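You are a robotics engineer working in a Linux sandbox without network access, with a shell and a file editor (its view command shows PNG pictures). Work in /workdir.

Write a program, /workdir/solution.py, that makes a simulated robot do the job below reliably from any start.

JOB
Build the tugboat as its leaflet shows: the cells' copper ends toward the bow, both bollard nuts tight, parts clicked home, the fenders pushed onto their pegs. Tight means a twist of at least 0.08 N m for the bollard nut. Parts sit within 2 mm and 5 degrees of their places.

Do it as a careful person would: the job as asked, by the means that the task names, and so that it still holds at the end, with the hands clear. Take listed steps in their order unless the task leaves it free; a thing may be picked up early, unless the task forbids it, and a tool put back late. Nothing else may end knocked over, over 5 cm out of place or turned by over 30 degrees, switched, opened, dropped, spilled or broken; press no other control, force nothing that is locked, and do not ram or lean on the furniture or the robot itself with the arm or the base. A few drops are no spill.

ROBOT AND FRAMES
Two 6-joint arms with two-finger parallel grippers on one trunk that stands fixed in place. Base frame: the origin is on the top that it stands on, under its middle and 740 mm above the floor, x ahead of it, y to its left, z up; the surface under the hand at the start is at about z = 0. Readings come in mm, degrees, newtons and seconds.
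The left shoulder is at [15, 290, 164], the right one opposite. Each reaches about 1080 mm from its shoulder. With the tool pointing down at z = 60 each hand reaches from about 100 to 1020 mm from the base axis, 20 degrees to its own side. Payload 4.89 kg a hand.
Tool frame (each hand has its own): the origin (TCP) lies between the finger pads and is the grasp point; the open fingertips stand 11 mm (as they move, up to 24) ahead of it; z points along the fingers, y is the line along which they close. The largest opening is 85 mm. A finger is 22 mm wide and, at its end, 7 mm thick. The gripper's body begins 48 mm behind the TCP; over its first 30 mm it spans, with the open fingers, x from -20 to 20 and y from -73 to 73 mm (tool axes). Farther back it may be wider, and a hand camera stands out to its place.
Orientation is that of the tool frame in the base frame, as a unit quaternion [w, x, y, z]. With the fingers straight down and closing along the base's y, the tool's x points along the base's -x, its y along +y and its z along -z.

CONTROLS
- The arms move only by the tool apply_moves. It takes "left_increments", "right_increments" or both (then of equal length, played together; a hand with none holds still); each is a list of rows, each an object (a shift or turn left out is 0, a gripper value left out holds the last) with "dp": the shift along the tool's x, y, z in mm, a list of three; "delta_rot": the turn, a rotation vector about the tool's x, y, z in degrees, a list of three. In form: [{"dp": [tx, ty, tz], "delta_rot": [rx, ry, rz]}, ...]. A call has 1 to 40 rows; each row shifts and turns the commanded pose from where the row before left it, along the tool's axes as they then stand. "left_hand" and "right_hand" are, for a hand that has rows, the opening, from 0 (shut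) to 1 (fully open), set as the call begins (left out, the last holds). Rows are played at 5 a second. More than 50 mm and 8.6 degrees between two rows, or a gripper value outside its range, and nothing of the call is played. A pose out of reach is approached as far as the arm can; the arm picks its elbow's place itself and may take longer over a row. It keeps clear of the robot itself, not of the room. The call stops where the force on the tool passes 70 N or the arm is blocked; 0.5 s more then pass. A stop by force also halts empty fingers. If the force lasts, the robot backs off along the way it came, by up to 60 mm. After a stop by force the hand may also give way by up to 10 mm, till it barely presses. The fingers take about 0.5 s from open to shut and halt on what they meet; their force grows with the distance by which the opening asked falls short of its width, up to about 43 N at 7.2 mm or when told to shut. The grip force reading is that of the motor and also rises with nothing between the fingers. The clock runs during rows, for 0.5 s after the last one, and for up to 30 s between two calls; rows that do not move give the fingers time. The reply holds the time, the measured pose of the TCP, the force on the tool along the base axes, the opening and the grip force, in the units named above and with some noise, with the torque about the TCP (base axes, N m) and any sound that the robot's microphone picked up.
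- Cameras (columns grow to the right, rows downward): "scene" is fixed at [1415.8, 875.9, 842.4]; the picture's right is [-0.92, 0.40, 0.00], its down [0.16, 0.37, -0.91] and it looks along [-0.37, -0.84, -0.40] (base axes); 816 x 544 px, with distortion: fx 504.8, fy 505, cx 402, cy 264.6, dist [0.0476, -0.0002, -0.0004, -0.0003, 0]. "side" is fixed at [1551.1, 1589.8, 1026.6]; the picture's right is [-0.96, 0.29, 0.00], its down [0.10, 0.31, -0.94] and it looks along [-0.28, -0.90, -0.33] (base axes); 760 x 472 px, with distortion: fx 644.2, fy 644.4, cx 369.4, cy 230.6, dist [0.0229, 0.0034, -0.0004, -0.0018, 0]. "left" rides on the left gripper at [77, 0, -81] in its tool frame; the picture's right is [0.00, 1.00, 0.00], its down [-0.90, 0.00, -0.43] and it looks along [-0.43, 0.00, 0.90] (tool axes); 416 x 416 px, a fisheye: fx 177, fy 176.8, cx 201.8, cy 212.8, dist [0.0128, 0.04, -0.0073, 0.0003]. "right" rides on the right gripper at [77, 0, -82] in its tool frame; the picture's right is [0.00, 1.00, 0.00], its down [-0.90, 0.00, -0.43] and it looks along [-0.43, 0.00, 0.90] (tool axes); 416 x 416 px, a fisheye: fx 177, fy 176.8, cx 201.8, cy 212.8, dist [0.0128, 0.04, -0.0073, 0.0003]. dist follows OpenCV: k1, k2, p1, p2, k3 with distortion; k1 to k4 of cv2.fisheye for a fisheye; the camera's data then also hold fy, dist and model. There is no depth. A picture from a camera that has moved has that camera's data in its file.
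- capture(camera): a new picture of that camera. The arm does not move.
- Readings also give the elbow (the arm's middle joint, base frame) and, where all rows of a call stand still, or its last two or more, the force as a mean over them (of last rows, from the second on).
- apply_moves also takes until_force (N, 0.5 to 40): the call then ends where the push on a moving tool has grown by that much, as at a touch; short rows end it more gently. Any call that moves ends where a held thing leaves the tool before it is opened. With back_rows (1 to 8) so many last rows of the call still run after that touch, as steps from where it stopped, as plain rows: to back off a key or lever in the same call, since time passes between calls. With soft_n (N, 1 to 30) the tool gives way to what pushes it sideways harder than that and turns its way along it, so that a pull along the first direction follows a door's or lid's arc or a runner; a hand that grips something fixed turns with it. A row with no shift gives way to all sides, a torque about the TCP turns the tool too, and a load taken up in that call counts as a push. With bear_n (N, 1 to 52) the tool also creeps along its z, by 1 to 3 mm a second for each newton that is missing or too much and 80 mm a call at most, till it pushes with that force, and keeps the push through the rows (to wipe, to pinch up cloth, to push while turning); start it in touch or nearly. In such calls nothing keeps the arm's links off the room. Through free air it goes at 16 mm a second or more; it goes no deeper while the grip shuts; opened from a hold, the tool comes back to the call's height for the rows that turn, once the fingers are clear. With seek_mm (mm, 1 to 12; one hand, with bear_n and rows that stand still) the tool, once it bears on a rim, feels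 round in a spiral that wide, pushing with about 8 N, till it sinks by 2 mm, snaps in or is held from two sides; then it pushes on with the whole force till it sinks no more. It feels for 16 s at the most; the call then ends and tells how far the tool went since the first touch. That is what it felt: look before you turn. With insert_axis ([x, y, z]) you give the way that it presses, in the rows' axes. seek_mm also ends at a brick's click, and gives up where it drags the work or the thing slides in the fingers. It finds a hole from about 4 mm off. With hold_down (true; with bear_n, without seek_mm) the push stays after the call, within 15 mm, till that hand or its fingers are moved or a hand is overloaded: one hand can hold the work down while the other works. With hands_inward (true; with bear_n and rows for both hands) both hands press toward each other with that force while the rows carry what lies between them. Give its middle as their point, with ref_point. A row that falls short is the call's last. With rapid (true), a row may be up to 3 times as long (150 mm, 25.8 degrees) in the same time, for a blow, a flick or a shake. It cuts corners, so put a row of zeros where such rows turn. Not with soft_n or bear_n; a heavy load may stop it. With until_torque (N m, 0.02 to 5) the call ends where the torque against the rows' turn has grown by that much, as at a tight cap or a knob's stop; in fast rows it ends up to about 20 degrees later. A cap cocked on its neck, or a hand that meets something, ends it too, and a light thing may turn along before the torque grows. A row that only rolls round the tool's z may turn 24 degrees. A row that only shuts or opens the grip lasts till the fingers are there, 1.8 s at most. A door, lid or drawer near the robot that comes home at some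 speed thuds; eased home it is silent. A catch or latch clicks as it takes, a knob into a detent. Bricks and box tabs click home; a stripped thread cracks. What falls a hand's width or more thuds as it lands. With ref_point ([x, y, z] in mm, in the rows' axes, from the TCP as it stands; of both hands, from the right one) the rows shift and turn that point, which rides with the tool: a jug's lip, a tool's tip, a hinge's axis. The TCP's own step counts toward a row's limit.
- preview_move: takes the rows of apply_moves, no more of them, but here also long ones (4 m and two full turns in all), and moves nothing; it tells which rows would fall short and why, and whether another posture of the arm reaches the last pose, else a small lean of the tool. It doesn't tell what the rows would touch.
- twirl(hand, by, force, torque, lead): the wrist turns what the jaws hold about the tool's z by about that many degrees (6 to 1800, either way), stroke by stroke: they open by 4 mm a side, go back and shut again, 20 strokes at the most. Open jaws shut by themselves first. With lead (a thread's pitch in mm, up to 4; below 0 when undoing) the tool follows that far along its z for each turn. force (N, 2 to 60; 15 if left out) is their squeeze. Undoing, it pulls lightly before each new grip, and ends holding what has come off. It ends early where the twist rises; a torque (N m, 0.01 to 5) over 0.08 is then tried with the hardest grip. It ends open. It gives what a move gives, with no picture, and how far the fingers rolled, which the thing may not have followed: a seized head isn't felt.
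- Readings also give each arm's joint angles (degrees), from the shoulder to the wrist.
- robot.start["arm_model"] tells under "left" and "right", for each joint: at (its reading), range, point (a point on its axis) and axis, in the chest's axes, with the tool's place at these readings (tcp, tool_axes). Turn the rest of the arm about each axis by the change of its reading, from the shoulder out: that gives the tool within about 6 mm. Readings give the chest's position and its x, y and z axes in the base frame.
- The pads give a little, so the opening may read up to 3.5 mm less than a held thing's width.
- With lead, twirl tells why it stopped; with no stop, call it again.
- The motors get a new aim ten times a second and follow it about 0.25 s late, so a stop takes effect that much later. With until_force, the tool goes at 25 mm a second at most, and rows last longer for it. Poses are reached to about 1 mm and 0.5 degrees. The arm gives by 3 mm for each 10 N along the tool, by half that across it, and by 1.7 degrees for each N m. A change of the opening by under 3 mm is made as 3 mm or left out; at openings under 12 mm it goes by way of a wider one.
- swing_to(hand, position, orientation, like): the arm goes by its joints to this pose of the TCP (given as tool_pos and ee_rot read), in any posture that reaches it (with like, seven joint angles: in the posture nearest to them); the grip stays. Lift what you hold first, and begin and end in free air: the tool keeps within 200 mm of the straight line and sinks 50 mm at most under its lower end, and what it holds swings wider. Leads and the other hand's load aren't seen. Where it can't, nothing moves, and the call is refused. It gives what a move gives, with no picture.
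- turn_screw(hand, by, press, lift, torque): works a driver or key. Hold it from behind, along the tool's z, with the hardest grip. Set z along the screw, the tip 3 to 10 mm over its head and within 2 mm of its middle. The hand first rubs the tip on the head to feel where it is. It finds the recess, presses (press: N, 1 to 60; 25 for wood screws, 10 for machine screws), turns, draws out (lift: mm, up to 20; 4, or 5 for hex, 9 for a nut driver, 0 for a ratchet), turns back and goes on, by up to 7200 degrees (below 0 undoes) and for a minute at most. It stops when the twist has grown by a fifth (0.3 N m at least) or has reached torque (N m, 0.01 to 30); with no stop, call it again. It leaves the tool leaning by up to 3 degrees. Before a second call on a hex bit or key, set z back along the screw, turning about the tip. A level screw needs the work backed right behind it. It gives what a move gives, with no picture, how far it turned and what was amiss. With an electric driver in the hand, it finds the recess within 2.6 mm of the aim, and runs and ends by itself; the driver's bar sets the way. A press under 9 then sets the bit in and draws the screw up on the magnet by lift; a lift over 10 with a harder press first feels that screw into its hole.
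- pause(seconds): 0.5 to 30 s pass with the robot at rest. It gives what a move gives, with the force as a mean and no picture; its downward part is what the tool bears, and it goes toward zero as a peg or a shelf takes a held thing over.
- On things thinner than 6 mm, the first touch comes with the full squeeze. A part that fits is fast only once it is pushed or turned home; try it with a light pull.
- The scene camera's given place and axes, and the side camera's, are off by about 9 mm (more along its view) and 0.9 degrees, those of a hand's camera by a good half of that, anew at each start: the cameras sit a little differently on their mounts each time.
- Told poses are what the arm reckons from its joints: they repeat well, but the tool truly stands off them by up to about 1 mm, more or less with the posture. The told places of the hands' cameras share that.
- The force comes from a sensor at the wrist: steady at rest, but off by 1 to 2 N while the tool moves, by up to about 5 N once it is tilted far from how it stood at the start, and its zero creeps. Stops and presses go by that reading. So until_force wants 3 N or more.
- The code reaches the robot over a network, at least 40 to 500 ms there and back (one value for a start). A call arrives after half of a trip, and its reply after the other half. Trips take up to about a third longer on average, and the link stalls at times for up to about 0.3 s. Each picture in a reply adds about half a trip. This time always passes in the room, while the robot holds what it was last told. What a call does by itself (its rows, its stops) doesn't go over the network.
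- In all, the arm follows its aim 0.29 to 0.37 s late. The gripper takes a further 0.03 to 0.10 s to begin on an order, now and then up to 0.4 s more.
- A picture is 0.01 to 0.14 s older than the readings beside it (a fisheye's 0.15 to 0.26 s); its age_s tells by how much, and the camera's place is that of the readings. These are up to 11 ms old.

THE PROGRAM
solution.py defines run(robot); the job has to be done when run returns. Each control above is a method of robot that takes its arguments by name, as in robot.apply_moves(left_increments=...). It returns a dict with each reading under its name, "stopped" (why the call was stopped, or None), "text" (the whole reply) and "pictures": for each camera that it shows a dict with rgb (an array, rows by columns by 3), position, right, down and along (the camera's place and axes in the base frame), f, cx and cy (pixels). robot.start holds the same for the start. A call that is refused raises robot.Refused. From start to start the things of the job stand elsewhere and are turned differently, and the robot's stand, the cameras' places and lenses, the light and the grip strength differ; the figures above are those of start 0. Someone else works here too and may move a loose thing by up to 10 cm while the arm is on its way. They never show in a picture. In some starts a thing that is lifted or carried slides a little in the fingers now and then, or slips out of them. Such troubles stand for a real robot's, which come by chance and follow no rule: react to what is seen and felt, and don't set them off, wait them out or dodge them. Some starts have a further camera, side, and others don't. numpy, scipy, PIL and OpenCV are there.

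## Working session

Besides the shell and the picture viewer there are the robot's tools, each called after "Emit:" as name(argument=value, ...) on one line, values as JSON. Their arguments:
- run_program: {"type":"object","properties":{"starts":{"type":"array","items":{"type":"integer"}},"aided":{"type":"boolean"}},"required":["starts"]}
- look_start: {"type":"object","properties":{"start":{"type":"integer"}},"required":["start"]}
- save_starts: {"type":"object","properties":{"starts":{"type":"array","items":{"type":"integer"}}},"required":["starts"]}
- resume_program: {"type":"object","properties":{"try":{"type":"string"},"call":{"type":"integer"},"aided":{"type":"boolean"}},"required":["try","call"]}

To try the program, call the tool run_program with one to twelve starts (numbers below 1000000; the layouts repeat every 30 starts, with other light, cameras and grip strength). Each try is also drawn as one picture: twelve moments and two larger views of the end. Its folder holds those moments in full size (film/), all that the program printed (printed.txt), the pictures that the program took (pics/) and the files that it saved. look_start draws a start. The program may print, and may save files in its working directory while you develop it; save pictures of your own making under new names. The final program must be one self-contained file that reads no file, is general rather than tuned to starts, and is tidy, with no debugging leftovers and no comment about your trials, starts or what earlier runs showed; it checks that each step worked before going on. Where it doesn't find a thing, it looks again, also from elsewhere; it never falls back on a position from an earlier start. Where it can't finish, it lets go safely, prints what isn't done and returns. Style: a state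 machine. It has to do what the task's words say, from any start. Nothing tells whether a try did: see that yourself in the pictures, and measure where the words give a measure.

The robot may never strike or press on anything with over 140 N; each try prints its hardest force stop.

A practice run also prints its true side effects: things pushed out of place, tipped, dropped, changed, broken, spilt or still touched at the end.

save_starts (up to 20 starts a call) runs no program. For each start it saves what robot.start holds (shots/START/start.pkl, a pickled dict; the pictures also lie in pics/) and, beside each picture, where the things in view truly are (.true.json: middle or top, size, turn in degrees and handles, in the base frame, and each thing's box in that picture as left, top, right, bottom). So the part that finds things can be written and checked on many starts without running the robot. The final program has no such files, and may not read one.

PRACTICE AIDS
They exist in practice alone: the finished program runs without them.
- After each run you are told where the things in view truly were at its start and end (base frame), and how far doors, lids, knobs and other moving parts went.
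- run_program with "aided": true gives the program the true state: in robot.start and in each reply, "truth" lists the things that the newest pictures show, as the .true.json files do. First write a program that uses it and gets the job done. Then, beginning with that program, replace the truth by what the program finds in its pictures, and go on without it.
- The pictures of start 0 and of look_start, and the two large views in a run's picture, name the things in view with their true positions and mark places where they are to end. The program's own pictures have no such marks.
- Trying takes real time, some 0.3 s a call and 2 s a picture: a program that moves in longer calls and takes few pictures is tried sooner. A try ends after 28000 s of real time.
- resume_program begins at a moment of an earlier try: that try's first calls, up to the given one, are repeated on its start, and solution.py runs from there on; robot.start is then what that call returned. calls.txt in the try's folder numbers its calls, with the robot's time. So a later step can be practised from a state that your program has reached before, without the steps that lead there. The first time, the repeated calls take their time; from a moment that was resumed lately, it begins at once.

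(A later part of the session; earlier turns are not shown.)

```bash
cd /workdir; cat tmp/sum.sh; cat dev/e9.py; cat dev/hook.py; cat dev/plan.txt
```

```text
#!/bin/bash
cd /workdir
for d in runs/$1_start${2:-*}; do echo "=== $d $(tail -2 $d/printed.txt | tr '\n' ' ' | cut -c1-200)"; grep -E "^==|TROUBLE|LEANT|^  (lay_down|hunt|make_room|press|regrip|seek_boat|survey|pick>examine|align>lay)|thud|crack" $d/trace.txt | awk '/^==/{if($2!=n){printf "%s[%s]", (k?" ":""), $2; k=0}; n=$2; next} /TROUBLE|LEANT|thud|crack/{printf "\n   %s\n   ", substr($0,1,170); k=1; next} {split($1,a,">"); printf " %s", a[1]; k=1} END{print ""}' | sed -E 's/(\[[0-9]+\])+(\[[0-9]+\])/\2/g'; done

import random
_S = int(os.getcwd().split('start')[-1])
_PLAN = eval(open('/workdir/dev/plan.txt').read())
_want = _PLAN.get(_S, _PLAN.get('*'))
_all = list(SEATS); _order = [i for i in _want]
SEATS[:] = [_all[i] for i in _order] + [s for i, s in enumerate(_all) if i not in _order]
_left = {_all[i]: n for i, n in _want.items()}
_NEEDS = {5: range(6, 15), 9: range(10, 15), 10: [12], 11: [13, 14], 13: [14]}
_rng = random.Random(_S); _res = []
_go = Body.go
def _drop_go(self, hand, path, opening=None):
    if hand.load and _state[0] in ('align', 'lay_down') and _left.get(self.seat, 0) > 0:
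        for i in range(len(path)):
            if _rng.random() < 0.085:
                _left[self.seat] -= 1
                if i: self.play(hand, path[:i])
                load, hand.load = hand.load, None
                self.play(hand, (path[i:] + path[-1:] * 2)[:3], hand.opening + 9)
                self.still(hand, 2, 0); hand.load = load; self.setbacks = 0
                log(f'  DROP {load.kind.name} at {carry(hand.pose, load.middle)} boat frame {carry(inverse(self.boat.pose) @ hand.pose, load.middle)}'); _res.append('d')
                raise Slipped('let go for a test')
    return _go(self, hand, path, opening)
Body.go = _drop_go
def _tight(self):
    self.lift(self.hand, 30); return self.tick_off
_tight.__name__ = 'tighten'
Builder.tighten = _tight
def run(robot):
    b = Builder(robot); state = b.wake
    while state:
        if state.__name__ == 'choose' and (not b.todo or b.seat not in _left): break
        if b.setbacks > 13:
            log(f'  GAVEUP {b.seat.name}'); _res.append(f' GAVEUP:{b.seat.name} ')
            try: b.set_down()
            except (Trouble, robot.Refused): b.hand.load = None
            for s in [b.seat] + [_all[i] for i in _NEEDS.get(_all.index(b.seat), [])]:
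                if s in b.todo: b.todo.remove(s); SEATS.remove(s); b.todo.append(s); SEATS.append(s); _left.pop(s, None)
            b.setbacks, b.shunned, b.pushed, b.hindered, b.resume, state = 0, [], None, False, b.choose, b.choose
            continue
        try: state = state()
        except (Trouble, robot.Refused) as t: state = b.after(t)
    for state in (b.set_down, b.put_leaflet_back, b.withdraw):
        try: state()
        except (Trouble, robot.Refused) as t: print('not done', state.__name__, t)
    print(''.join(_res))

import pickle, time, inspect, os, sys
np.set_printoptions(suppress=True, precision=1, linewidth=200)
_n = [0]; _calls = [0]; _B = [None]; _state = ['']; _truth = {}
KN = {k.name: k for k in [k for g in ALIKE for k in g] + [WORKMAT, BENCHTOP, LEAFLET]}
_tr = open('trace.txt', 'w', buffering=1)
_tally = Counter()
def log(*a): print(*a, file=_tr)
Builder.done = property(lambda self: SEATS.index(self.todo[0]) if self.todo else len(SEATS))
def _dump(self):
    return dict(boat=self.boat and self.boat.pose, fix={k.name: t.pose for k, t in self.fixtures.items()}, loose=[(t.kind.name, t.pose) for t in self.loose], done=self.done, order=[s.name for s in SEATS], fitted=self.fitted,
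                cams={h.name: (h.camera.mount, h.camera.cast) for h in self.hands}, surveys=self.surveys, home=self.leaflet_home)
def _s(self, hand):
    r = self.robot.capture(camera=hand.name); p = r["pictures"][hand.name]; _calls[0] += 1
    q = dict(p); q['tool'] = (hand.pose[:3, 3], hand.pose[:3, :3]); q['width'] = hand.opening; q['truth'] = r.get('truth')
    if q['truth']: _truth['now'] = q['truth']
    q['state'] = dict(_dump(self), mount=hand.camera.mount, cast=hand.camera.cast, load=hand.load and (hand.load.kind.name, hand.load.pose))
    pickle.dump(q, open(f'v{_n[0]:03d}_{hand.name[0]}_{_state[0]}.pkl', 'wb')); _n[0] += 1
    v = View(p, hand.camera, hand.pose, hand.opening); v.truth = q['truth']; return v
Body.snap = _s
_note = Body.note
def _nt(self, r):
    _calls[0] += 1
    x = [k + ' ' + str(v) for k, v in r.items() if 'leant' in k]
    if x: log('   LEANT', x, r['clock'], r['left_tool_pos'], r['right_tool_pos']); _tally['LEANT'] += 1
    self.clock = r['clock']
    try: return _note(self, r)
    finally:
        fs = [f for f in inspect.stack(0)[1:5] if f.function in ('feel', 'bear', 'twirl', 'ease')]
        extra = {k: v for k, v in r.items() if not k.startswith(('left', 'right', 'chest', 'text', 'clock', 'stopped', 'pictures', 'truth', 'hardest', 'stops so'))}
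        if fs or r['stopped'] or extra:
            f = fs[-1] if fs else None; h = f.frame.f_locals['hand'] if f else self.hand or self.left
            what = (f.function + str(f.frame.f_locals.get('force', '')) + ('seek' if 'seek_mm' in f.frame.f_locals.get('options', {}) else '')) if f else 'go'
            e = ''
            if _state[0] in ('insert', 'start_nut', 'tighten') and h is self.hand and h.grasp: e = f'err {(h.pose - self.seated_tool())[:3, 3] @ self.boat.pose[:3, :3]}'
            else: e = f'at {h.pose[:3, 3]}'
            log(f"    {what} {h.name[0]} {e} F{h.force} w{h.opening}", (r['stopped'] or '')[:150].replace('the force on the tool changed by as much as was asked; the commanded pose now lies on the row', 'TOUCH|').split('|')[0].replace('stopped in row', 'row'), extra or '')
Body.note = _nt
_still = Body.still
def _st(self, hand, rows=1, opening=None, **o):
    try: return _still(self, hand, rows, opening, **o)
    finally:
        if opening is not None and _state[0] == 'pick': log(f'    grip {opening} -> w{hand.opening} at {hand.pose[:3, 3]} F{hand.force}')
Body.still = _st
def _true(kind, at):
    c = [t for t in _truth.get('now', []) if t['name'].endswith(kind.name)]
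    return min(c, key=lambda t: np.linalg.norm(t['centre'] - at)) if c else None
import fcntl, ctypes, gc
_libc = ctypes.CDLL(None)
class _Slot:
    def __init__(self, name): self.name, self.f = name, None
    def __enter__(self): _held[:] = [self]
    def take(self):
        while self.f is None:
            for k in range(4):
                f = open(f'/workdir/dev/lock{k}', 'a')
                try: fcntl.flock(f, fcntl.LOCK_EX | fcntl.LOCK_NB); self.f = f; return
                except OSError: f.close()
            select.select([], [], [], 0.5)
    def __exit__(self, *a):
        gc.collect(); _libc.malloc_trim(0)
        if self.f: self.f.close()
import select
_held = []
_pi = Patch.__init__
def _p(self, *a, **k):
    if _held: _held[0].take()
    _pi(self, *a, **k)
Patch.__init__ = _p
def _wrap(name, f):
    def g(self):
        _state[0] = name; t0 = time.process_time(); v0 = _n[0]; done = self.done
        if name == 'choose': pickle.dump(dict(_dump(self), model=self.model), open(f'c{_calls[0]:04d}_{self.done}.st', 'wb'))
        try:
            with _Slot(name): nxt = f(self)
        except Exception as e:
            log(f'  {name} TROUBLE {e!r} t{getattr(self, "clock", 0):.0f} v{v0}'); _tally[f'{done}{name}'] += 1; raise
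        info = ''
        if name == 'tick_off': return nxt
        if name == 'choose':
            if self.done < len(SEATS): log(f'== {self.done} {self.seat.name} call {_calls[0]} t{getattr(self, "clock", 0):.0f}')
            return nxt
        if name in ('examine', 'hunt') and self.part:
            t = _true(self.part.kind, self.part.middle)
            info = f'{self.part.kind.name} {self.part.middle} up {self.part.pose[2, :3].round(2).tolist()}' + (f" dtrue {t['centre'] - self.part.middle} tilt {t['tilt']}" if t else '')
        if name in ('pick', 'align') and self.hand.load:
            h = self.hand; m = h.load.middle; t = _true(h.load.kind, carry(h.pose, m))
            info = f'{h.name[0]} tilt {slant(h.pose):.0f} yaw {heading(-h.pose[:2, 0]):.0f} load {m} ry {spin(h.load.pose).round(0)}'
            if name == 'align': info = info.split(' ry')[0] + ' slip %.2f/%.2f %s %s' % self.report + f' boat {self.boat.pose[:2, 3]} {heading(self.boat.pose[:2, 0]):.1f}' + (f" dtrue {(t['centre'] - carry(h.pose, m)) @ h.pose[:3, :3]}" if t else '')
        if name in ('make_room', 'put_leaflet_back', 'calibrate'): L = self.fixtures[LEAFLET].pose; info = f'leaflet {L[:2, 3]} {spin(L)[2]:.1f}'
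        if name == 'check':
            s = SEATS[done]; t = _true(s.kind, (self.boat.pose @ s.pose)[:3, 3]); o, a, r = self.report
            info = f'off {o[0]} {r[0]:.2f} free {o[1]} ang {a:.0f} {r[1]:.2f} boat {self.boat.pose[:2, 3]} {heading(self.boat.pose[:2, 0]):.1f}' + (f" true {carry(inverse(self.boat.pose), t['centre']) - carry(s.pose, s.kind.shape.middle)}" if t else '')
        if name not in ('route', 'judge'): log(f'  {name}>{nxt and nxt.__name__} v{v0} cpu{time.process_time() - t0:.0f} {info}')
        return nxt
    g.__name__ = name
    return g
for _k, _f in list(vars(Builder).items()):
    if inspect.isfunction(_f) and list(inspect.signature(_f).parameters) == ['self'] and _k not in ('shortfall', 'note_fixtures', 'slide_needed'): setattr(Builder, _k, _wrap(_k, _f))
_init = Builder.__init__
def _i(self, robot):
    st = None
    if os.path.exists('/workdir/dev/resume.txt') and robot.start['clock'] > 5:
        f = open('/workdir/dev/resume.txt').read().strip(); st = pickle.load(open(f, 'rb')); robot.start['arm_model'] = st['model']
        _calls[0] = int(os.path.basename(f)[1:5])
    _init(self, robot); self.model = robot.start['arm_model']
    if st:
        self.todo, self.surveys = SEATS[st['done']:], st['surveys']; self.boat = Thing(boat_with(SEATS[:self.done]), st['boat'])
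        self.fixtures = {KN[k]: Thing(KN[k], x) for k, x in st['fix'].items()}; self.loose = [Thing(KN[k], x) for k, x in st['loose']]
        for h in self.hands: h.camera.mount, h.camera.cast = st['cams'][h.name]
        self.leaflet_home = st.get('home')
        self.wake = self.resume = self.choose
Builder.__init__ = _i
_run = run
def run(robot):
    _run(robot); import resource; print('troubles', dict(_tally), 'MB', resource.getrusage(resource.RUSAGE_SELF).ru_maxrss // 1024)
{60: {0: 3, 1: 3, 2: 3, 3: 3, 4: 3, 5: 2}, 62: {0: 3, 1: 3, 2: 3, 3: 3, 4: 3, 5: 2}, 64: {0: 3, 1: 3, 2: 3, 3: 3, 4: 3, 5: 2}, 66: {0: 3, 1: 3, 2: 3, 3: 3, 4: 3, 5: 2}, '*': {5: 0, 6: 2, 7: 1, 8: 2, 9: 1, 10: 2, 11: 2, 12: 2, 13: 2, 14: 2, 15: 1, 17: 1}}
```

```bash
cd /workdir; cat src/80_states.py
```

```text
# ---------------------------------------------------------------------------------------------
# The state machine
# ---------------------------------------------------------------------------------------------

MOST_SETBACKS = 16
LIGHT_PUSH, FIRM_PUSH, HARDEST_PUSH = 15.0, 30.0, 50.0
NUT_PITCH, NUT_TORQUE = 1.5, 0.14


class Builder(Planner):
    """Each state is a method that does one step, checks it and returns the next state."""

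    def __init__(self, robot):
        super().__init__(robot)
        self.todo = list(SEATS)
        self.setbacks = self.surveys = self.presses = self.proud = 0
        self.hand = self.part = self.fitted = self.pushed = self.doubted = self.attempt = None
        self.last_seen = None
        self.wide, self.leaflet_home = [], None
        self.hindered = self.tight = self.inspected = False
        self.resume = self.wake

    @property
    def seat(self):
        return self.todo[0]

    @property
    def way(self):
        return self.boat.pose[:3, :3] @ self.seat.way

    @property
    def wanted(self):
        return Counter(seat.kind for seat in self.todo)

    def boat_but(self, seats):
        return boat_with([seat for seat in SEATS if seat not in seats])

    def handy(self, point):
        """The hand that gets over a point more easily."""
        return min(self.hands, key=lambda hand: (self.strain(hand, stance(point + 55 * EZ, 0))
                                                 + 0.3 * (hand is not self.hand), -hand.side * point[1]))

    def close_ups(self, point, back, past, slants=((-80, 22), (0, -10), (80, 22))):
        """Pictures of a place from several sides, taken by the hand that gets there best."""
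        hand = self.hand = self.handy(point)
        slants = sorted(slants, reverse=bool(heading(-hand.pose[:2, 0]) > 0))
        views = self.look(hand, [(point, yaw, tilt, (5, 0, back)) for yaw, tilt in slants], past)
        if len(views) < 2:
            views += self.look(hand, [(point, yaw, 0, (60, 0, back + 30)) for yaw in (-45, 45)])
        if len(views) < 2:
            raise Trouble("there is no room to look")
        return views

    def track_boat(self, views, shape, others):
        """Bring the boat's pose up to date."""
        finds = []
        for reach in (1, 4, 10, 35):
            pose = climb(shape, self.boat.pose, views, reach * np.array([1, 1, 0, 0, 0, 0.6]), others, 3 + reach // 4)
            pose = fit(shape, pose, views, (1, 1, 0.02, 0.01, 0.01, 1), others)
            total, most = scores(shape, pose, views, others=others)
            finds.append((total[0] * (1 - 0.001 * reach), most, pose))
            total, most, pose = max(finds, key=lambda find: find[0])
            if reach >= 10 and total > 0.4 * most:
                self.boat.pose = pose
                return
        raise Strayed("the boat is not where it was")

    def seated_tool(self, back=0.0):
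        """Where the tool is when the part in it stands so far short of its seat."""
        return shift(*-back * self.way) @ self.boat.pose @ self.fitted @ self.hand.grasp.tool

    def shortfall(self):
        return float((self.seated_tool() - self.hand.pose)[:3, 3] @ self.way)

    def let_go(self, hand, way=-EZ):
        """Open the fingers a little and draw them away, first back along the way that they came."""
        load, hand.load = hand.load, None
        self.still(hand, 2, hand.grasp.width + OPEN_TO_LEAVE)
        part = Thing(load.kind, hand.pose @ load.pose)
        if way[2] > -0.5:
            self.go(hand, hand.line(hand.pose, shift(*-16 * way) @ hand.pose, 5))
        self.lift(hand, 30)
        return part

    def slide_leaflet(self, to):
        """Push the leaflet along its length with shut fingers till it stands at some y, and see that it does."""
        leaflet = self.fixtures[LEAFLET]
        for tolerance in (10, 15, 15):
            start, by = leaflet.pose, to - leaflet.pose[1, 3]
            if abs(by) < tolerance:
                return
            hand = self.right if by > 0 else self.left
            tool = shift(-72, hand.side * 210, 130) @ turn(EY, 35) @ stance(
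                (0, 0, 0), -90 * hand.side, -10, (-11, 0, tip_lead(0) - 18))
            beside = shift(y=18 * hand.side) @ tool
            self.park(self.other(hand), by)
            self.travel(hand, start @ beside @ shift(z=-60), 0)
            self.feel(hand, start @ beside)
            self.feel(hand, start @ shift(y=by) @ tool, 25)
            leaflet.pose = start @ shift(y=(inverse(start) @ hand.pose - tool)[1, 3])
            for pose in (beside, beside @ shift(z=-60)):
                self.go(hand, hand.line(hand.pose, leaflet.pose @ pose, 15))
            views = self.look(hand, [((x, leaflet.pose[1, 3] + hand.side * y, 300), 0, -30)
                                     for x, y in ((460, 150), (500, 0))])
            for rough in (1, 1, 0.4):
                leaflet.pose = climb(LEAFLET.shape, leaflet.pose, views, rough * np.array([15, 45, 0, 0, 0, 4]))
        if abs(to - leaflet.pose[1, 3]) > 25:
            raise Trouble("the leaflet does not slide")

    # Getting to know the bench

    def wake(self):
        for hand in self.hands:
            self.go(hand, hand.line(hand.pose, raised(hand.pose, max(340 - hand.pose[2, 3], 1)), 45))
        for hand in sorted(self.hands, key=lambda hand: -hand.side * hand.pose[1, 3]):
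            self.travel(hand, stance((500, hand.side * 240, 340), 0), WIDEST)
        return self.find_hull

    def find_hull(self):
        """Find the hull and the things round it roughly, from high up."""
        for x in (0, 60, -50):
            self.wide = []
            for hand in self.hands:
                for place, tilt in (((540 + x, hand.side * 180, 260), 0), ((440 + x, hand.side * 240, 300), -30)):
                    self.travel(hand, stance(place, 0, tilt))
                    self.wide.append(self.snap(hand))
            pose = find_boat(HULL, Patch(self.wide, (500, 0), (250, 400), []), [])
            if pose is not None:
                self.boat = Thing(HULL, pose)
                self.note_fixtures()
                return self.calibrate
        raise Trouble("the hull is nowhere to be seen")

    def note_fixtures(self):
        for hand in self.hands:
            balance([view for view in self.wide if view.camera is hand.camera], shift(*self.boat.pose[:3, 3] + 62 * EX))
        found = find_fixtures(self.boat.pose, self.wide)[1:]
        self.fixtures = {kind: Thing(kind, pose) for kind, (_, pose) in zip((WORKMAT, BENCHTOP, LEAFLET), found)}

    def calibrate(self):
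        """Learn how each camera sits on its hand, from views all round the hull."""
        for hand in self.hands:
            point = self.boat.pose[:3, 3] + 30 * EZ
            views = self.look(hand, [(point, -hand.side * yaw, tilt, seen_at) for yaw, tilt, seen_at in (
                (-80, 0, (30, 0, 85)), (0, 20, (10, 30, 95)), (0, -20, (50, -40, 105)), (90, 0, (0, 0, 80)),
                (80, 10, (80, 40, 95)), (130, -20, (20, -30, 90)), (170, 15, (60, 0, 110)))])
            if len(views) < 4:
                raise Trouble("there is no room to look at the hull")
            self.boat.pose = calibrate(HULL.shape, self.boat.pose, views)
            if rate(HULL, self.boat.pose, views, [])[1] < 0.5:
                raise Trouble("the views of the hull do not agree")
            self.wide += views[-1:]
        self.note_fixtures()
        self.wide, self.resume = [], self.choose
        return self.survey

    def survey(self):
        """Look the whole bench over for the parts still wanted, each time from other places."""
        mat, views = self.fixtures[WORKMAT].pose, []
        yaw, height, out = ((0, 130, 0), (70, 120, 40), (-70, 150, 80))[self.surveys % 3]
        self.surveys += 1
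        for hand in sorted(self.hands, key=lambda hand: abs(hand.pose[1, 3])):
            views += self.look(hand, [((mat[0, 3] + dx * way, mat[1, 3] + hand.side * dy, 0), yaw, 0, (77, 0, height))
                                      for dy, way in ((100, 1), (240, -1), (370 + out, 1)) for dx in (-125, 0, 125)])
        others = self.others(*self.loose)
        patch = Patch(views, mat[:2, 3] + (10, 0), (200 + out, 480 + out), others)
        self.loose = take_stock(self.wanted, patch, mat, others)
        return self.choose

    def slide_needed(self):
        """How far the leaflet has to go for the arms to get to the next part, or to where it may lie."""
        places = [(thing.middle, 3 if thing.kind is self.seat.kind else 0) for thing in self.loose]
        if not any(weight for _, weight in places):
            places.append((carry(self.fixtures[WORKMAT].pose, (150, 350 * (-1) ** self.surveys, 0)), 3))

        def want(place, by):
            hand = self.left if place[1] > 0 else self.right
            room = max(self.arm_gap(hand, stance(place + 20 * EZ, 0, tilt), slid=by) for tilt in (0, -25))
            return np.clip(18 - room, 0, 60)

        if all(want(place, 0) < 8 for place, weight in places if weight):
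            return 0
        slides = [0] + [by for by in range(-200, 201, 10) if abs(self.fixtures[LEAFLET].pose[1, 3] + by) < 150
                        and abs(by) > 10 and self.home(self.left if by > 0 else self.right, by)[0] > 10]
        return min(slides, key=lambda by: sum((weight + 0.2) * want(place, by) for place, weight in places)
                   + 0.05 * abs(by) + 10 * bool(by))

    def make_room(self):
        """Slide the leaflet out of an arm's way. It is put back at the end."""
        y = self.fixtures[LEAFLET].pose[1, 3]
        self.leaflet_home = y if self.leaflet_home is None else self.leaflet_home
        self.setbacks, self.hindered = self.setbacks + 1, False
        self.slide_leaflet(y + self.slide_needed())
        return self.choose

    def seek_boat(self):
        """Seek the boat round the place where it was, from high up."""
        hand, (x, y), views = self.hand, self.boat.pose[:2, 3], []
        for dx, dy in ((40, -70), (120, 0), (40, 70)):
            self.travel(hand, stance((x + dx, y + dy, 300), 0))
            views.append(self.snap(hand))
        others = self.others(self.boat)
        pose = find_boat(self.boat.kind, Patch(views, (x, y), (150, 150), others), others)
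        if pose is None:
            raise Strayed("the boat is nowhere to be seen")
        self.boat.pose = pose
        return self.route if hand.load else self.resume

    # Taking a part

    def choose(self):
        if not self.todo:
            return None if self.inspected else self.inspect
        parts = [thing for thing in self.loose if thing.kind is self.seat.kind]
        if self.hindered and self.slide_needed():
            return self.make_room
        if not parts:
            self.setbacks, self.hindered = self.setbacks + 2, True
            return self.survey
        self.part = min(parts, key=lambda part: self.strain(self.handy(part.middle), stance(part.middle, 0)))
        return self.examine

    def examine(self):
        """Look at the part closely, to see what it is and how it lies."""
        part, others = self.part, self.others(self.part)
        views = self.close_ups(part.middle, 28 + 0.9 * part.kind.shape.radius, others)
        open_to = self.wanted - Counter(FENDER for thing in self.loose if thing.kind is FENDER and thing is not part)
        rivals = [kind for group in ALIKE if part.kind in group for kind in group if open_to[kind] or kind is part.kind]
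        share, self.part = max(recognise(rivals, part.middle * (1, 1, 0), views, others, part), key=lambda find: find[0])
        self.loose.remove(part)
        if share < self.part.kind.sure * (0.4 if self.doubts(self.part, 8) else 1):
            self.last_seen, self.doubted = part.middle, self.part.middle
            return self.hunt
        self.part.pose = scrutinise(self.part, views, others)
        self.part.pose = level_out(self.part, views, others)
        self.loose = [thing for thing in self.loose if not thing.overlaps(self.part)]
        if self.pushed and self.in_seat(self.part):
            self.proud = 0
            return self.judge
        self.loose.append(self.part)
        if self.part.kind is not self.seat.kind:
            return self.choose
        if np.linalg.norm(self.part.middle - part.middle) > 25:
            self.setbacks += 1
            return self.examine
        return self.pick

    def doubts(self, part, within):
        """Whether a find at this place has been doubted once already."""
        return self.doubted is not None and np.linalg.norm(self.doubted - part.middle) < within

    def in_seat(self, part):
        place = Thing(self.seat.kind, self.boat.pose @ self.seat.pose)
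        askew = np.radians(mismatch(part.kind, place.pose, part.pose)) * part.kind.shape.radius
        return part.kind is place.kind and np.hypot(np.linalg.norm(place.middle - part.middle), askew) < 3.5

    def hunt(self):
        """Seek a part round the place where it was last seen."""
        self.setbacks, self.resume = self.setbacks + 1, self.choose
        hand, others = self.handy(self.last_seen), self.others()
        views = self.look(hand, [((self.last_seen[0] + dx, self.last_seen[1] + dy, 0), 0, 0, (77, 0, 135))
                                 for dx, dy in ((-65, -65), (65, -65), (65, 65), (-65, 65))])
        found = search({self.seat.kind: 1}, Patch(views, self.last_seen[:2], (150, 150), others, 200), others)
        self.loose += found
        if not found:
            return self.choose
        self.part = found[0]
        return self.examine

    def pick(self):
        part, others = self.part, self.others(self.part)
        plan = self.choose_grasp(part, self.seat)
        if plan is None:
            return self.make_room if self.slide_needed() else self.clear_part
        self.hand, grasp, part.pose = hand, _, _ = plan
        shape, tool = part.kind.shape, part.pose @ grasp.tool
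        self.attempt = hand, tool
        way = way_in(tool)
        above = carry(part.pose, shape.corners)[:, 2].max() + 10 - carry(tool, gripper(grasp.opening).corners)[:, 2].min()
        self.park(self.other(hand))
        self.travel(hand, shift(*way * above / way[2]) @ tool, grasp.opening)

        view = self.snap(hand)
        pose, turned = (fit(shape, guess, [view], (1, 1, 0.02, 0.01, 0.01, 1.5), others)
                        for guess in (part.pose, end_for_end(part.kind, part.pose)))
        share, rival = (rate(part.kind, guess, [view], others)[1] for guess in (pose, turned))
        doubtful = share < part.kind.sure or rival > share + 0.02 and not part.kind.round
        if doubtful and not self.doubts(part, 2) and view.sees(part.middle[None], others)[0]:
            self.doubted = part.middle
            return self.examine
        if share > part.kind.sure:
            part.pose, tool = pose, pose @ grasp.tool

        self.settle(hand, shift(*way * (above - 5) / way[2]) @ tool, 0.6)
        if self.feel(hand, tool, 6) and np.linalg.norm((hand.pose - tool)[:3, 3]) > 3:
            raise Trouble(f"the fingers met something over the {part.kind.name}")
        self.settle(hand, tool, 0.6)
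        self.still(hand, 2, 0)
        if not -(7 if part.kind is FENDER else 4) < hand.opening - grasp.width < 2.5:
            self.still(hand, 2, grasp.opening)
            raise Trouble(f"the fingers did not close well on the {part.kind.name}")
        held = inverse(grasp.tool)
        middle = carry(held, shape.middle)
        miss = inverse(hand.pose) @ tool
        step = np.r_[carry(miss, middle) - middle, spin(miss)] * (1, 0, 1, 0, 1, 0)
        self.hold(hand, Thing(part.kind, nudge(held, step, middle)), grasp)
        self.loose.remove(part)
        self.lift(hand, 25)
        return self.lay_down if doubtful and ground(part.middle[None], [self.boat.placed])[0] else self.route

    def clear_part(self):
        """Nudge a part that is hemmed in out to where the fingers have room."""
        self.hand, tool, stroke = hand, _, _ = self.nudging(self.part)
        self.setbacks += 1
        self.shunned.append((hand, tool))
        self.park(self.other(hand))
        self.travel(hand, raised(tool, 18), 0)
        self.settle(hand, raised(tool, 10), 0.6)
        self.feel(hand, tool, 3)
        self.play(hand, hand.line(hand.pose, shift(*stroke) @ hand.pose, 2), until_force=12)
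        self.part.pose = shift(*0.7 * stroke) @ self.part.pose
        self.lift(hand, 30)
        return self.examine

    def hold(self, hand, load, grasp):
        hand.load, hand.grasp = load, Grasp(inverse(load.pose), grasp.width, grasp.opening)

    def route(self):
        """Take the part to its seat if the hand can set it there as it holds it."""
        cost, pose = self.seating(self.hand, self.hand.grasp, self.seat, self.others(), DETOUR + 2 * TURN_OVER)
        if pose is None or self.place_to_lay(cost)[1] is not None:
            return self.lay_down
        self.fitted = inverse(self.boat.pose) @ pose
        return self.align

    def place_to_lay(self, limit, foresee=False):
        hand, others = self.hand, self.others()
        spots = self.free_spots(hand, hand.pose[:3, 3], others)
        return self.laying(hand, hand.grasp, self.seat, spots, others, limit, foresee)

    def lay_down(self):
        """Set the part on the mat, turned toward the way that it has to stand."""
        hand, (_, pose) = self.hand, self.place_to_lay(np.inf, foresee=True)
        if pose is None:
            raise Trouble(f"no room to lay the {hand.load.kind.name} down")
        self.setbacks, self.resume = self.setbacks + 1, self.choose
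        tool = pose @ hand.grasp.tool
        self.shunned.append((hand, tool))
        self.travel(hand, raised(tool, 20))
        self.feel(hand, raised(tool, -1.5), 3.5)
        self.part = self.let_go(hand)
        self.loose.append(self.part)
        return self.examine

    # Seating it

    def slip(self, view):
        """Bring the part's place in the fingers up to date. Returns how far it has slid."""
        hand, others = self.hand, self.others()
        shape, before, axes = hand.load.kind.shape, view.tool @ hand.load.pose, view.tool[:3, :3]
        pose = climb(shape, before, [view], (0.3, 0, 3, 0, 4, 0), others, axes=axes)
        (old, most), (new, _) = (scores(shape, place, [view], others=others) for place in (before, pose))
        self.report = (new[0] - old[0]) / most, old[0] / most, (carry(pose, shape.middle) - carry(before, shape.middle)) @ axes, spin(inverse(before) @ pose)
        if new[0] - old[0] < 0.33 * most:
            pose = before
        view.carried.append((shape, pose))
        self.hold(hand, Thing(hand.load.kind, inverse(view.tool) @ pose), hand.grasp)
        return np.linalg.norm(carry(pose, shape.corners) - carry(before, shape.corners), axis=1).max()

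    def align(self):
        """Bring the part over its seat, and see how it lies in the fingers and how the boat stands."""
        hand, seat, views = self.hand, self.seat, []
        aside = 110 * self.boat.pose[:3, 1] * np.sign(self.boat.pose[0, 1]) * (seat.kind is DECK)
        for offset in (aside + 45 * EZ, 0 * EZ):
            self.travel(hand, shift(*offset) @ self.seated_tool(seat.entry + 8))
            views.append(self.snap(hand))
            if self.slip(views[-1]) > 4:
                return self.lay_down
            self.track_boat(views, self.boat.kind.shape, self.others(self.boat))
        self.presses = 0
        return self.insert

    def shove(self, zero, force, **options):
        """Push the part along its way, unless it has clicked. Returns whether it sticks on the rim of its seat."""
        if not self.clicked:
            self.bear(self.hand, self.way, force, **options)
            self.ease(self.hand, self.way, zero)
        return not self.clicked and self.shortfall() > 0.6 * self.seat.entry

    def insert(self):
        """Push the part in. The other hand backs the boat against a push from the side."""
        hand, seat = self.hand, self.seat
        if seat.kind is FENDER:
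            helper, (_, pose) = self.other(hand), self.backing(hand, self.seated_tool(), seat)
            if pose is None:
                raise Trouble("the other hand can't back the boat")
            self.travel(helper, shift(*8 * self.way) @ pose, 0)
            self.settle(helper, pose, 0.6)
        self.settle(hand, self.seated_tool(min(seat.entry + 3, self.shortfall())))
        zero, self.clicked, self.pushed, self.resume = hand.force, False, (hand, hand.load), self.check
        force = {NUT: 5, SLUG: 5, FENDER: LIGHT_PUSH + 10 * self.presses}.get(seat.kind, FIRM_PUSH)
        self.feel(hand, self.seated_tool(-3))
        stuck = self.shove(zero, force) and self.shove(zero, max(force, 8), seek_mm=4)
        if seat.kind not in (NUT, FENDER) and not (stuck and seat.kind is MAST):
            stuck = self.shove(zero, HARDEST_PUSH)
        if seat.kind is FENDER:
            self.play(helper, helper.line(helper.pose, shift(*12 * self.way) @ helper.pose, 5))
        if stuck:
            self.play(hand, hand.line(hand.pose, shift(*-(seat.entry + 5) * self.way) @ hand.pose, 4))
            raise Trouble(f"the {seat.name} does not go in")
        if seat.kind is NUT:
            return self.start_nut
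        self.let_go(hand, self.way)
        return self.check

    def twirl(self, hand, degrees, torque):
        return self.note(self.robot.twirl(hand=hand.name, by=degrees, force=15, torque=torque, lead=NUT_PITCH))

    def start_nut(self):
        self.hand.load, self.tight = None, False
        self.twirl(self.hand, 450, 0.05)
        self.proud = self.shortfall()
        return self.tighten

    def tighten(self):
        """One hand holds the deck down at the far end while the other screws the nut tight."""
        grip = stance(self.seated_tool(self.proud)[:3, 3], 0)
        side = np.sign(grip[1, 3] - self.boat.pose[1, 3])
        hand = next(hand for hand in self.hands if hand.side == side)
        helper = self.other(hand)
        if hand is not self.hand or self.presses:
            self.park(helper)
            self.travel(hand, raised(grip, 25), 32)
            self.settle(hand, grip)
        self.hand = hand
        place = carry(self.boat.pose, (-79 if self.seat.pose[0, 3] > 0 else 68, 0, DECK_TOP))
        rest = stance(place, 90 * side, 12, (11, 0, tip_lead(0)))
        self.travel(helper, raised(rest, 10), 0)
        self.feel(helper, raised(rest, -4))
        self.bear(helper, -EZ, 10, hold_down=True)
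        for _ in range(4):
            stopped = self.twirl(hand, 1080, NUT_TORQUE)
            if stopped:
                break
        self.tight = "torque" in (stopped or "")
        self.lift(hand, 30)
        self.lift(helper, 30)
        return self.check

    def sitting(self, seat, place, views, others):
        """How far a part stands out of its place, or None if it isn't in line with it; and its pose."""
        shape, axes = seat.kind.shape, self.boat.pose[:3, :3]
        lined = climb(shape, place, views, np.r_[3 * np.abs(seat.way), 0, 0, 0], others, 3, axes=axes)
        lined = fit(shape, lined, views, np.r_[0.3 + np.abs(seat.way), 1, 1, 1], others, axes=axes)
        free = fit(shape, climb(shape, lined, views, (1.5, 1.5, 3, 4, 4, 4), others), views, (1, 1, 1, 2, 2, 2), others)
        turned = fit(shape, end_for_end(seat.kind, free), views, (1, 1, 1, 2, 2, 2), others)
        shares = [total[0] / (most + 10) for total, most in (scores(shape, pose, views, others=others)
                                                             for pose in (lined, free, turned))]
        if shares.pop() > shares[1] + 0.04 and not (seat.kind.round or seat.kind.twins):
            return None, turned
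        offs = [(carry(pose, shape.middle) - carry(place, shape.middle)) @ axes for pose in (lined, free)]
        askew = np.linalg.norm(np.cross(offs[1], seat.way)) > 2.5 or mismatch(seat.kind, free, place) > 12
        self.report = offs, mismatch(seat.kind, free, place), shares
        if max(shares) < 0.12 or askew and shares[1] > shares[0] + 0.1:
            return None, free
        return -offs[0] @ seat.way, free if shares[1] > shares[0] + 0.02 else lined

    def check(self):
        """See whether the part is home."""
        seat = self.seat
        shape, place = seat.kind.shape, self.boat.pose @ seat.pose
        views = self.close_ups(carry(place, shape.middle), 50 + 0.4 * shape.radius, self.others(), ((-70, 5), (70, 5)))
        self.track_boat(views, self.boat.kind.shape if seat.kind is not DECK else self.boat_but(self.todo[1:]).shape,
                        self.others(self.boat) + [(shape, place)] * (seat.kind is not DECK))
        self.proud, pose = self.sitting(seat, self.boat.pose @ self.fitted, views, self.others())
        self.part = Thing(seat.kind, pose)
        return self.judge

    def judge(self):
        """Tick the part off, or drive it further, or take it up again."""
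        seat = self.seat
        firm = {NUT: self.tight, FENDER: True}.get(seat.kind, self.clicked or self.presses)
        if self.proud is not None and self.proud < 1.6 + 0.7 * self.presses and firm:
            return self.tick_off
        if self.proud is not None and self.presses < 2:
            self.presses += 1
            if seat.kind not in (NUT, FENDER):
                return self.press
            self.hand = self.pushed[0]
            return self.tighten if seat.kind is NUT else self.regrip
        self.setbacks, self.resume = self.setbacks + 1, self.choose
        self.loose.append(self.part)
        return self.examine if self.proud is None else self.pick

    def regrip(self):
        """Take hold of the part again, to push it further."""
        hand, load = self.pushed
        self.park(self.other(hand))
        self.travel(hand, self.seated_tool(self.proud + 16), hand.grasp.opening)
        self.settle(hand, self.seated_tool(self.proud))
        self.still(hand, 2, 0)
        hand.load = load
        return self.insert

    def press(self):
        """Push the part home with the fingertips: shut, or astride the top of the mast."""
        hand, seat = self.hand, self.seat
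        place, opening = self.boat.pose @ seat.pose, 8 * (seat.kind is MAST)
        middle, top = carry(place, seat.kind.shape.middle), carry(place, seat.kind.shape.corners)[:, 2].max()
        tool = stance(middle, 90 * -hand.side, 0, (0, 0, tip_lead(opening)))
        self.travel(hand, raised(tool, top - middle[2] + seat.entry + 3), opening)
        if not self.feel(hand, tool):
            raise Trouble(f"the fingers did not meet the {seat.name}")
        self.bear(hand, -EZ, HARDEST_PUSH)
        self.lift(hand, 30)
        return self.check

    def tick_off(self):
        self.todo.pop(0)
        self.boat.kind = self.boat_but(self.todo)
        self.setbacks, self.shunned, self.pushed, self.hindered, self.resume = 0, [], None, False, self.choose
        return self.choose

    def inspect(self):
        """Look the finished boat over from all sides. An outer part that is gone has to be fitted again."""
        point = self.boat.pose[:3, 3] + 70 * EZ
        views = self.close_ups(point, 135, (), ((-90, 0), (0, 0), (90, 0), (170, 0)))
        self.track_boat(views, self.boat.kind.shape, self.others(self.boat))
        for seat in SEATS:
            if seat.kind in (NUT, WINCH, RING, MAST, FENDER):
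                others = self.others(self.boat) + [(self.boat_but([seat]).shape, self.boat.pose)]
                total, most = scores(seat.kind.shape, self.boat.pose @ seat.pose, views, others=others)
                self.todo += [seat] * bool(total[0] < -0.1 * most - 5)
        self.boat.kind, self.inspected = self.boat_but(self.todo), True
        return self.choose

    # When things go wrong, and the end

    def recover(self):
        """Draw the hands up out of whatever they met, and take the step up again."""
        self.shunned += [self.attempt] if self.attempt else []
        self.attempt = None
        for hand in self.hands:
            if hand.pose[2, 3] < 200:
                self.lift(hand, 40)
        return self.lay_down if self.hand and self.hand.load else self.resume

    def after(self, trouble):
        """The state that follows a step that went wrong."""
        self.setbacks, self.hindered = self.setbacks + 1, not isinstance(trouble, (Slipped, Strayed))
        if isinstance(trouble, Slipped):
            self.last_seen = carry(self.hand.pose, self.hand.load.middle)
            self.hand.load, self.resume = None, self.check if self.resume == self.check else self.hunt
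        return self.seek_boat if isinstance(trouble, Strayed) else self.recover

    def set_down(self):
        """Lower what is still held onto a free place of the mat, or else where the hand is."""
        hand = self.hand
        if hand and hand.load:
            try:
                self.lay_down()
            except Trouble:
                self.feel(hand, raised(hand.pose, -hand.pose[2, 3]))
                hand.load = None
                self.still(hand, 2, hand.opening + OPEN_TO_LEAVE)
                self.lift(hand, 60)

    def put_leaflet_back(self):
        if self.leaflet_home is not None:
            self.slide_leaflet(self.leaflet_home)

    def withdraw(self):
        for hand in self.hands:
            self.park(hand)


def run(robot):
    builder = Builder(robot)
    state = builder.wake
    while state and builder.setbacks <= MOST_SETBACKS:
        try:
            state = state()
        except (Trouble, robot.Refused) as trouble:
            state = builder.after(trouble)
    for state in (builder.set_down, builder.put_leaflet_back, builder.withdraw):
        try:
            state()
        except (Trouble, robot.Refused) as trouble:
            print(f"Not done ({state.__name__}): {trouble}.")
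    if builder.todo:
        print("Not fitted:", ", ".join(seat.name for seat in builder.todo))
```

```bash
cd /workdir; cat src/70_plan.py
```

```text
# ---------------------------------------------------------------------------------------------
# Choosing how to hold a part
# ---------------------------------------------------------------------------------------------

STEEPEST = 56.0
DETOUR, TURN_OVER = 14.0, 40.0
OPEN_TO_LEAVE = 6


@dataclass(eq=False)
class Grasp:
    """The tool's pose in a part's frame, the fingers' width on it and before, and its riskiness."""
    tool: np.ndarray
    width: int
    opening: int
    cost: float = 0.0


@functools.lru_cache(maxsize=None)
def grasps(kind):
    found = []
    for (point, axis, width), sign in itertools.product(kind.grips, (1, -1)):
        frame, across = shift(*point), np.roll(axis, 1)
        frame[:3, :3] = np.column_stack([np.cross(sign * axis, across), sign * axis, across])
        by_ends = kind.round and axis is EZ
        for degrees in np.arange(0, 15 if by_ends else 360, 7.5):
            turned = frame @ turn(EY, degrees)
            for depth, aside, spare in itertools.product((3, 4.5, 7, 11), (0, 4, -4, 7, -7), (12, 6)):
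                cost = 10 / depth + 0.04 * aside ** 2 + 0.5 * (12 - spare) + 3 * by_ends
                found.append(Grasp(turned @ shift(aside, 0, depth - tip_lead(width)), width, width + spare, cost))
    return found


def leaning(poses, options, most=STEEPEST):
    """The cost of the tool's lean, for each pose of a part and each grasp."""
    upward = np.array(poses)[:, 2, :3] @ np.array([grasp.tool[:3, 2] for grasp in options]).T
    degrees = np.degrees(np.arccos(np.clip(-upward, -1, 1)))
    return np.where(degrees <= most, 0.05 * degrees + 0.0015 * degrees ** 2, np.inf)


def lowest(poses, options):
    """How high the lowest fingertip corner stands, for each pose of a part and each grasp."""
    tips = np.array([[(x, y * (grasp.width / 2 + 4), tip_lead(grasp.width), 1) for x in (-11, 11) for y in (-1, 1)]
                     for grasp in options])
    return np.einsum("pi,gij,gkj->pgk", np.array(poses)[:, 2], [grasp.tool for grasp in options], tips, optimize=True).min(2)


def lack(room):
    """The cost of having so little room."""
    return np.where(room > -0.5, 1.5 * np.maximum(3 - room, 0) ** 2, np.inf)


def fall(rests, options):
    """From how high a part has to be let go for the fingers to keep off the mat, and the cost."""
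    height = np.maximum(3 - lowest(rests, options), 0)
    return height, np.where(height < 7.5, height, np.inf) + leaning(rests, options)


def detours(seat):
    """Each way to lay a part down, with the cost of the turns that it then still needs."""
    ups = [guise[2, :3] for guise in guises(seat.kind, seat.pose)]
    rests = [resting(seat.kind, down, 0) for down in seat.kind.downs]
    return [(DETOUR + TURN_OVER * round(min(angle(rest[2, :3], up) for up in ups) / 90), guises(seat.kind, rest))
            for rest in rests]


def outlook(seat, pose, floor):
    """For each grasp of a lying part, the least costs of taking it so, of then seating it and of laying it down."""
    options, poses = grasps(seat.kind), guises(seat.kind, pose)
    picks = (leaning(poses, options) + lack(lowest(poses, options) - floor)).min(0)
    direct = leaning(guises(seat.kind, seat.pose), options, seat.lean).min(0)
    later = np.min([cost + fall(rests, options)[1].min(0) for cost, rests in detours(seat)], axis=0)
    return picks + [grasp.cost for grasp in options], direct, later


def sequels(seat, rest):
    """A few unlike grasps that best get a part on from the way that it lies."""
    picks, *onward = outlook(seat, rest, 0)
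    costs, found = picks + np.minimum(*onward), {}
    for index in np.argsort(costs)[:np.count_nonzero(costs < costs.min() + 12)]:
        grasp = grasps(seat.kind)[index]
        found.setdefault(tuple(np.round(2 * grasp.tool[:3, :3]).ravel()), grasp)
    return list(found.values())[:4]


def squeeze(tool, width, opening, way, others):
    """The cost of the room that the hand lacks at a pose and on its way there."""
    room = min(3.0, carry(tool, gripper(width).corners)[:, 2].min())
    for wide, back in ((width, 0), (opening, 0), (opening, 12), (opening, 35)):
        if room > -0.5:
            room = min(room, gap(gripper(wide), shift(*-back * way) @ tool, others, 3))
    return float(lack(room))


class Planner(Shop):
    """Weighs hands, grasps and places against each other."""

    def __init__(self, robot):
        super().__init__(robot)
        self.shunned, self.known_backings = [], {}

    def strain(self, hand, tool):
        """The cost of a pose to an arm. Poses like one that led to trouble cost more."""
        room = self.arm_gap(hand, tool)
        if room < 4:
            return np.inf
        failures = sum(who is hand and np.linalg.norm((tool - old)[:3, 3]) < 30
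                       and np.linalg.norm(spin(inverse(old) @ tool)) < 25 for who, old in self.shunned)
        across = -hand.side * tool[1, 3]
        return max(0.0, 15 - room) + 0.004 * max(0.0, across) + 0.05 * max(0.0, across - 200) + 8 * failures

    def easiest(self, hand, grasp, poses, limit, hindrance, most=STEEPEST):
        """Of some poses of a part, the one at which a hand holds it most easily, with the cost."""
        leans, best = leaning(poses, [grasp], most)[:, 0], (np.inf, None)
        tools = [pose @ grasp.tool for pose in poses]
        costs = [lean + self.strain(hand, tool) if lean < limit else np.inf for lean, tool in zip(leans, tools)]
        for index in np.argsort(costs, kind="stable"):
            if costs[index] >= min(limit, best[0]) - 0.05:
                break
            cost = costs[index] + hindrance(poses[index], tools[index])
            if cost < min(limit, best[0]):
                best = cost, poses[index]
        return best

    def picking(self, hand, grasp, part, limit):
        others = self.others(part)

        def hindrance(pose, tool):
            if gap(gripper(grasp.opening), tool, [part.placed], 2) < 1.5:
                return np.inf
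            return squeeze(tool, grasp.width, grasp.opening, way_in(tool), others) + 12 * abs(tool[2, 1])

        return self.easiest(hand, grasp, guises(part.kind, part.pose), limit, hindrance)

    def seating(self, hand, grasp, seat, others, limit):
        way = self.boat.pose[:3, :3] @ seat.way

        def hindrance(pose, tool):
            cost = squeeze(tool, grasp.width, grasp.width + OPEN_TO_LEAVE, way, others)
            return cost + self.backing(hand, tool, seat)[0] if seat.kind is FENDER and cost < limit else cost

        return self.easiest(hand, grasp, guises(seat.kind, self.boat.pose @ seat.pose), limit, hindrance, seat.lean)

    def backings(self, helper, seat):
        """The poses in which a hand's shut fingers back the peg opposite a fender's, with their costs."""
        key = helper, seat, self.boat.pose.tobytes(), self.fixtures[LEAFLET].pose.tobytes()
        if key not in self.known_backings:
            peg = self.boat.pose @ shift(*seat.pose[:3, 3] * (1, 0, 1) + (PEG_END + 1) * seat.way - EZ)
            tips = gripper(0).corners[gripper(0).corners[:, 2] > tip_lead(0) - 11]
            found = self.known_backings[key] = []
            for tilt, lean, roll in itertools.product((5, 15, 25), (-20, 0, 20, 40), (0, 90, 180, 270)):
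                tool = turn(EY, helper.side * lean) @ stance((0, 0, 0), heading(-seat.way), tilt) @ turn(EZ, roll)
                out = carry(tool, tips) @ seat.way
                pose = peg @ tool @ shift(*-tips[out < out.min() + 0.3].mean(0))
                cost = self.strain(helper, pose) + 0.02 * (tilt + abs(lean))
                if cost < np.inf and gap(gripper(0), pose, self.others(*self.loose), 1) > 0:
                    found.append((cost + float(lack(gap(gripper(0), raised(pose, 25), self.others(), 3))), pose))
            found.sort(key=lambda backing: backing[0])
        return self.known_backings[key]

    def backing(self, hand, tool, seat):
        """The best pose for the other hand to back the boat in while a fender is pushed on, with its cost."""
        best = np.inf, None
        for cost, pose in self.backings(self.other(hand), seat):
            if cost < best[0]:
                room = min(self.apart(hand, tool, pose), self.apart(hand, raised(tool, 30), pose))
                cost += 0.5 * max(0.0, 25 - room)
                best = (cost, pose) if room > 8 and cost < best[0] else best
        return best

    def free_spots(self, hand, near, others):
        """The roomiest places on the mat that a hand gets to easily."""
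        ticks = [np.arange(-half - 6, half + 9, 6) for half in MAT_HALF]
        points = carry(self.fixtures[WORKMAT].pose, list(itertools.product(*ticks, [0.0])))
        free = np.abs(ground(points, others)[0] - MAT_TOP) < 0.7
        room = 6 * cv2.distanceTransform(free.reshape(len(ticks[0]), -1).astype(np.uint8), cv2.DIST_L2, 5).ravel()
        merit, spots = np.minimum(room, 60) - 0.04 * np.linalg.norm(points - near, axis=1), []
        merit[room < 20] = -np.inf
        while len(spots) < 4 and merit.max() > -np.inf:
            spot = points[merit.argmax()]
            merit[np.linalg.norm(points - spot, axis=1) < 45] = -np.inf
            if self.strain(hand, stance(spot + 30 * EZ, 0)) < 1:
                spots.append(spot)
        return spots

    def retaking(self, part, options):
        """The cost of taking a part that has been laid down, with the easiest of some grasps."""
        least = TURN_OVER - DETOUR
        for grasp, hand in itertools.product(options, self.hands):
            least = min(least, self.picking(hand, grasp, part, least)[0])
        return least

    def laying(self, hand, grasp, seat, spots, others, limit, foresee=False):
        """The best place and way to lay a part down, so as to take it anew."""
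        def hindrance(pose, tool):
            if gap(seat.kind.shape, raised(pose, 6), others, 5) < 4.5 or abs(tool[2, 1]) > 0.2:
                return np.inf
            cost = squeeze(tool, grasp.width, grasp.width + OPEN_TO_LEAVE, -EZ, others)
            if foresee and cost < np.inf:
                cost += self.retaking(Thing(seat.kind, raised(pose, -height)), options)
            return cost

        best = np.inf, None
        for cost, rests in sorted(detours(seat), key=lambda detour: detour[0]):
            heights, costs = (column[:, 0] for column in fall(rests, [grasp]))
            height, rest = heights[costs.argmin()], rests[costs.argmin()]
            options = sequels(seat, rest) if foresee else []
            for rank, spot in enumerate(spots):
                extra = cost + height + 0.3 * rank
                if cost + costs.min() + 0.3 * rank < min(limit, best[0]):
                    poses = [shift(*spot + height * EZ) @ turn(EZ, yaw) @ rest for yaw in range(0, 360, 30)]
                    own, pose = self.easiest(hand, grasp, poses, min(limit, best[0]) - extra, hindrance)
                    best = best if pose is None else (extra + own, pose)
        return best

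    def choose_grasp(self, part, seat):
        """The hand, the grasp and the part's matching pose that get it to its seat most easily, or None."""
        options, others = grasps(part.kind), self.others(part)
        around = part.middle + np.insert(circle((0, 0), 12, 8), 2, 0, axis=1)
        floor = min(carry(part.pose, part.kind.shape.corners)[:, 2].min(), ground(around, others)[0].min())
        picks, direct, later = outlook(seat, part.pose, floor)
        spots = {hand: self.free_spots(hand, part.middle, others) for hand in self.hands}
        hands = sorted(self.hands, key=lambda hand: -hand.side * part.middle[1])
        bounds, best, plan = np.concatenate([picks + direct, picks + later]), 150.0, None
        for index in np.argsort(bounds):
            if bounds[index] > best - 0.3:
                break
            grasp, onward = options[index % len(options)], bounds[index] - picks[index % len(options)]
            for hand in hands:
                cost, pose = self.picking(hand, grasp, part, best - grasp.cost - onward)
                left = best - grasp.cost - cost
                if pose is not None:
                    cost += grasp.cost + (self.seating(hand, grasp, seat, others, left) if index < len(options) else
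                                          self.laying(hand, grasp, seat, spots[hand], others, left))[0]
                if cost < best:
                    best, plan = cost, (hand, grasp, pose)
        return plan

    def way_out(self, part):
        """The level direction away from what stands closest to a part, or else toward the mat's middle."""
        shape, ticks = part.kind.shape, np.linspace(-1, 1, 31) * (part.kind.shape.radius + 25)
        points = part.middle + list(itertools.product(ticks, ticks, [0.0]))
        walls = points[ground(points, self.others(part))[0] > carry(part.pose, shape.corners)[:, 2].min() + 3]
        weights = (3 + np.maximum(shape.distance(carry(inverse(part.pose), walls)), 0)) ** -3.0
        inward = unit(self.fixtures[WORKMAT].pose[:3, 3] - part.middle)
        return unit((weights @ unit(part.middle - walls) + 1e-3 * inward) * (1, 1, 0))

    def nudging(self, part):
        """The hand, the pose and the stroke with which shut fingers get a part clear of what hems it in.

        They push it from behind or, where there is no room for that, roll it by its top.
        """
        shape, others, out = part.kind.shape, self.others(part), heading(self.way_out(part))
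        top = np.append(part.middle[:2], ground(part.middle[None], [part.placed])[0])
        best, plan = np.inf, None
        for swerve in (0, -40, 40, -80, 80):
            frame = shift(*top) @ turn(EZ, out + swerve)
            if gap(shape, shift(*12 * frame[:3, 0] + 2 * EZ) @ part.pose, others, 2) < 0 and swerve:
                continue
            x, y, z = carry(inverse(frame) @ part.pose, shape.cloud).T
            tries = [(-sink, roll, x[(abs(y) < 13) & (z > -sink - 1)].min() - half, sink, 22)
                     for roll, half in ((0, 13), (90, 10), (180, 13), (270, 10)) for sink in (6, 3.5)]
            tries += [(12, roll, -back, 4, 14 + 2 * back) for roll in (0, 180) for back in (4, 0, -3) if not swerve]
            for hand, tilt, (cost, roll, start, sink, stroke) in itertools.product(self.hands, (0, -15, 15), tries):
                tool = frame @ stance((start, 0, -sink), roll, tilt, (0, 0, tip_lead(0)))
                cost += 0.3 * abs(swerve) + 0.2 * (abs(tilt) - stroke) + self.strain(hand, tool)
                for share in (0, 1):
                    if cost < best:
                        cost += lack(gap(gripper(0), shift(*share * stroke * frame[:3, 0]) @ tool, others, 3))
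                if cost < best:
                    best, plan = cost, (hand, tool, stroke * frame[:3, 0])
        if plan is None:
            raise Trouble(f"no way to take the {part.kind.name}")
        return plan
```

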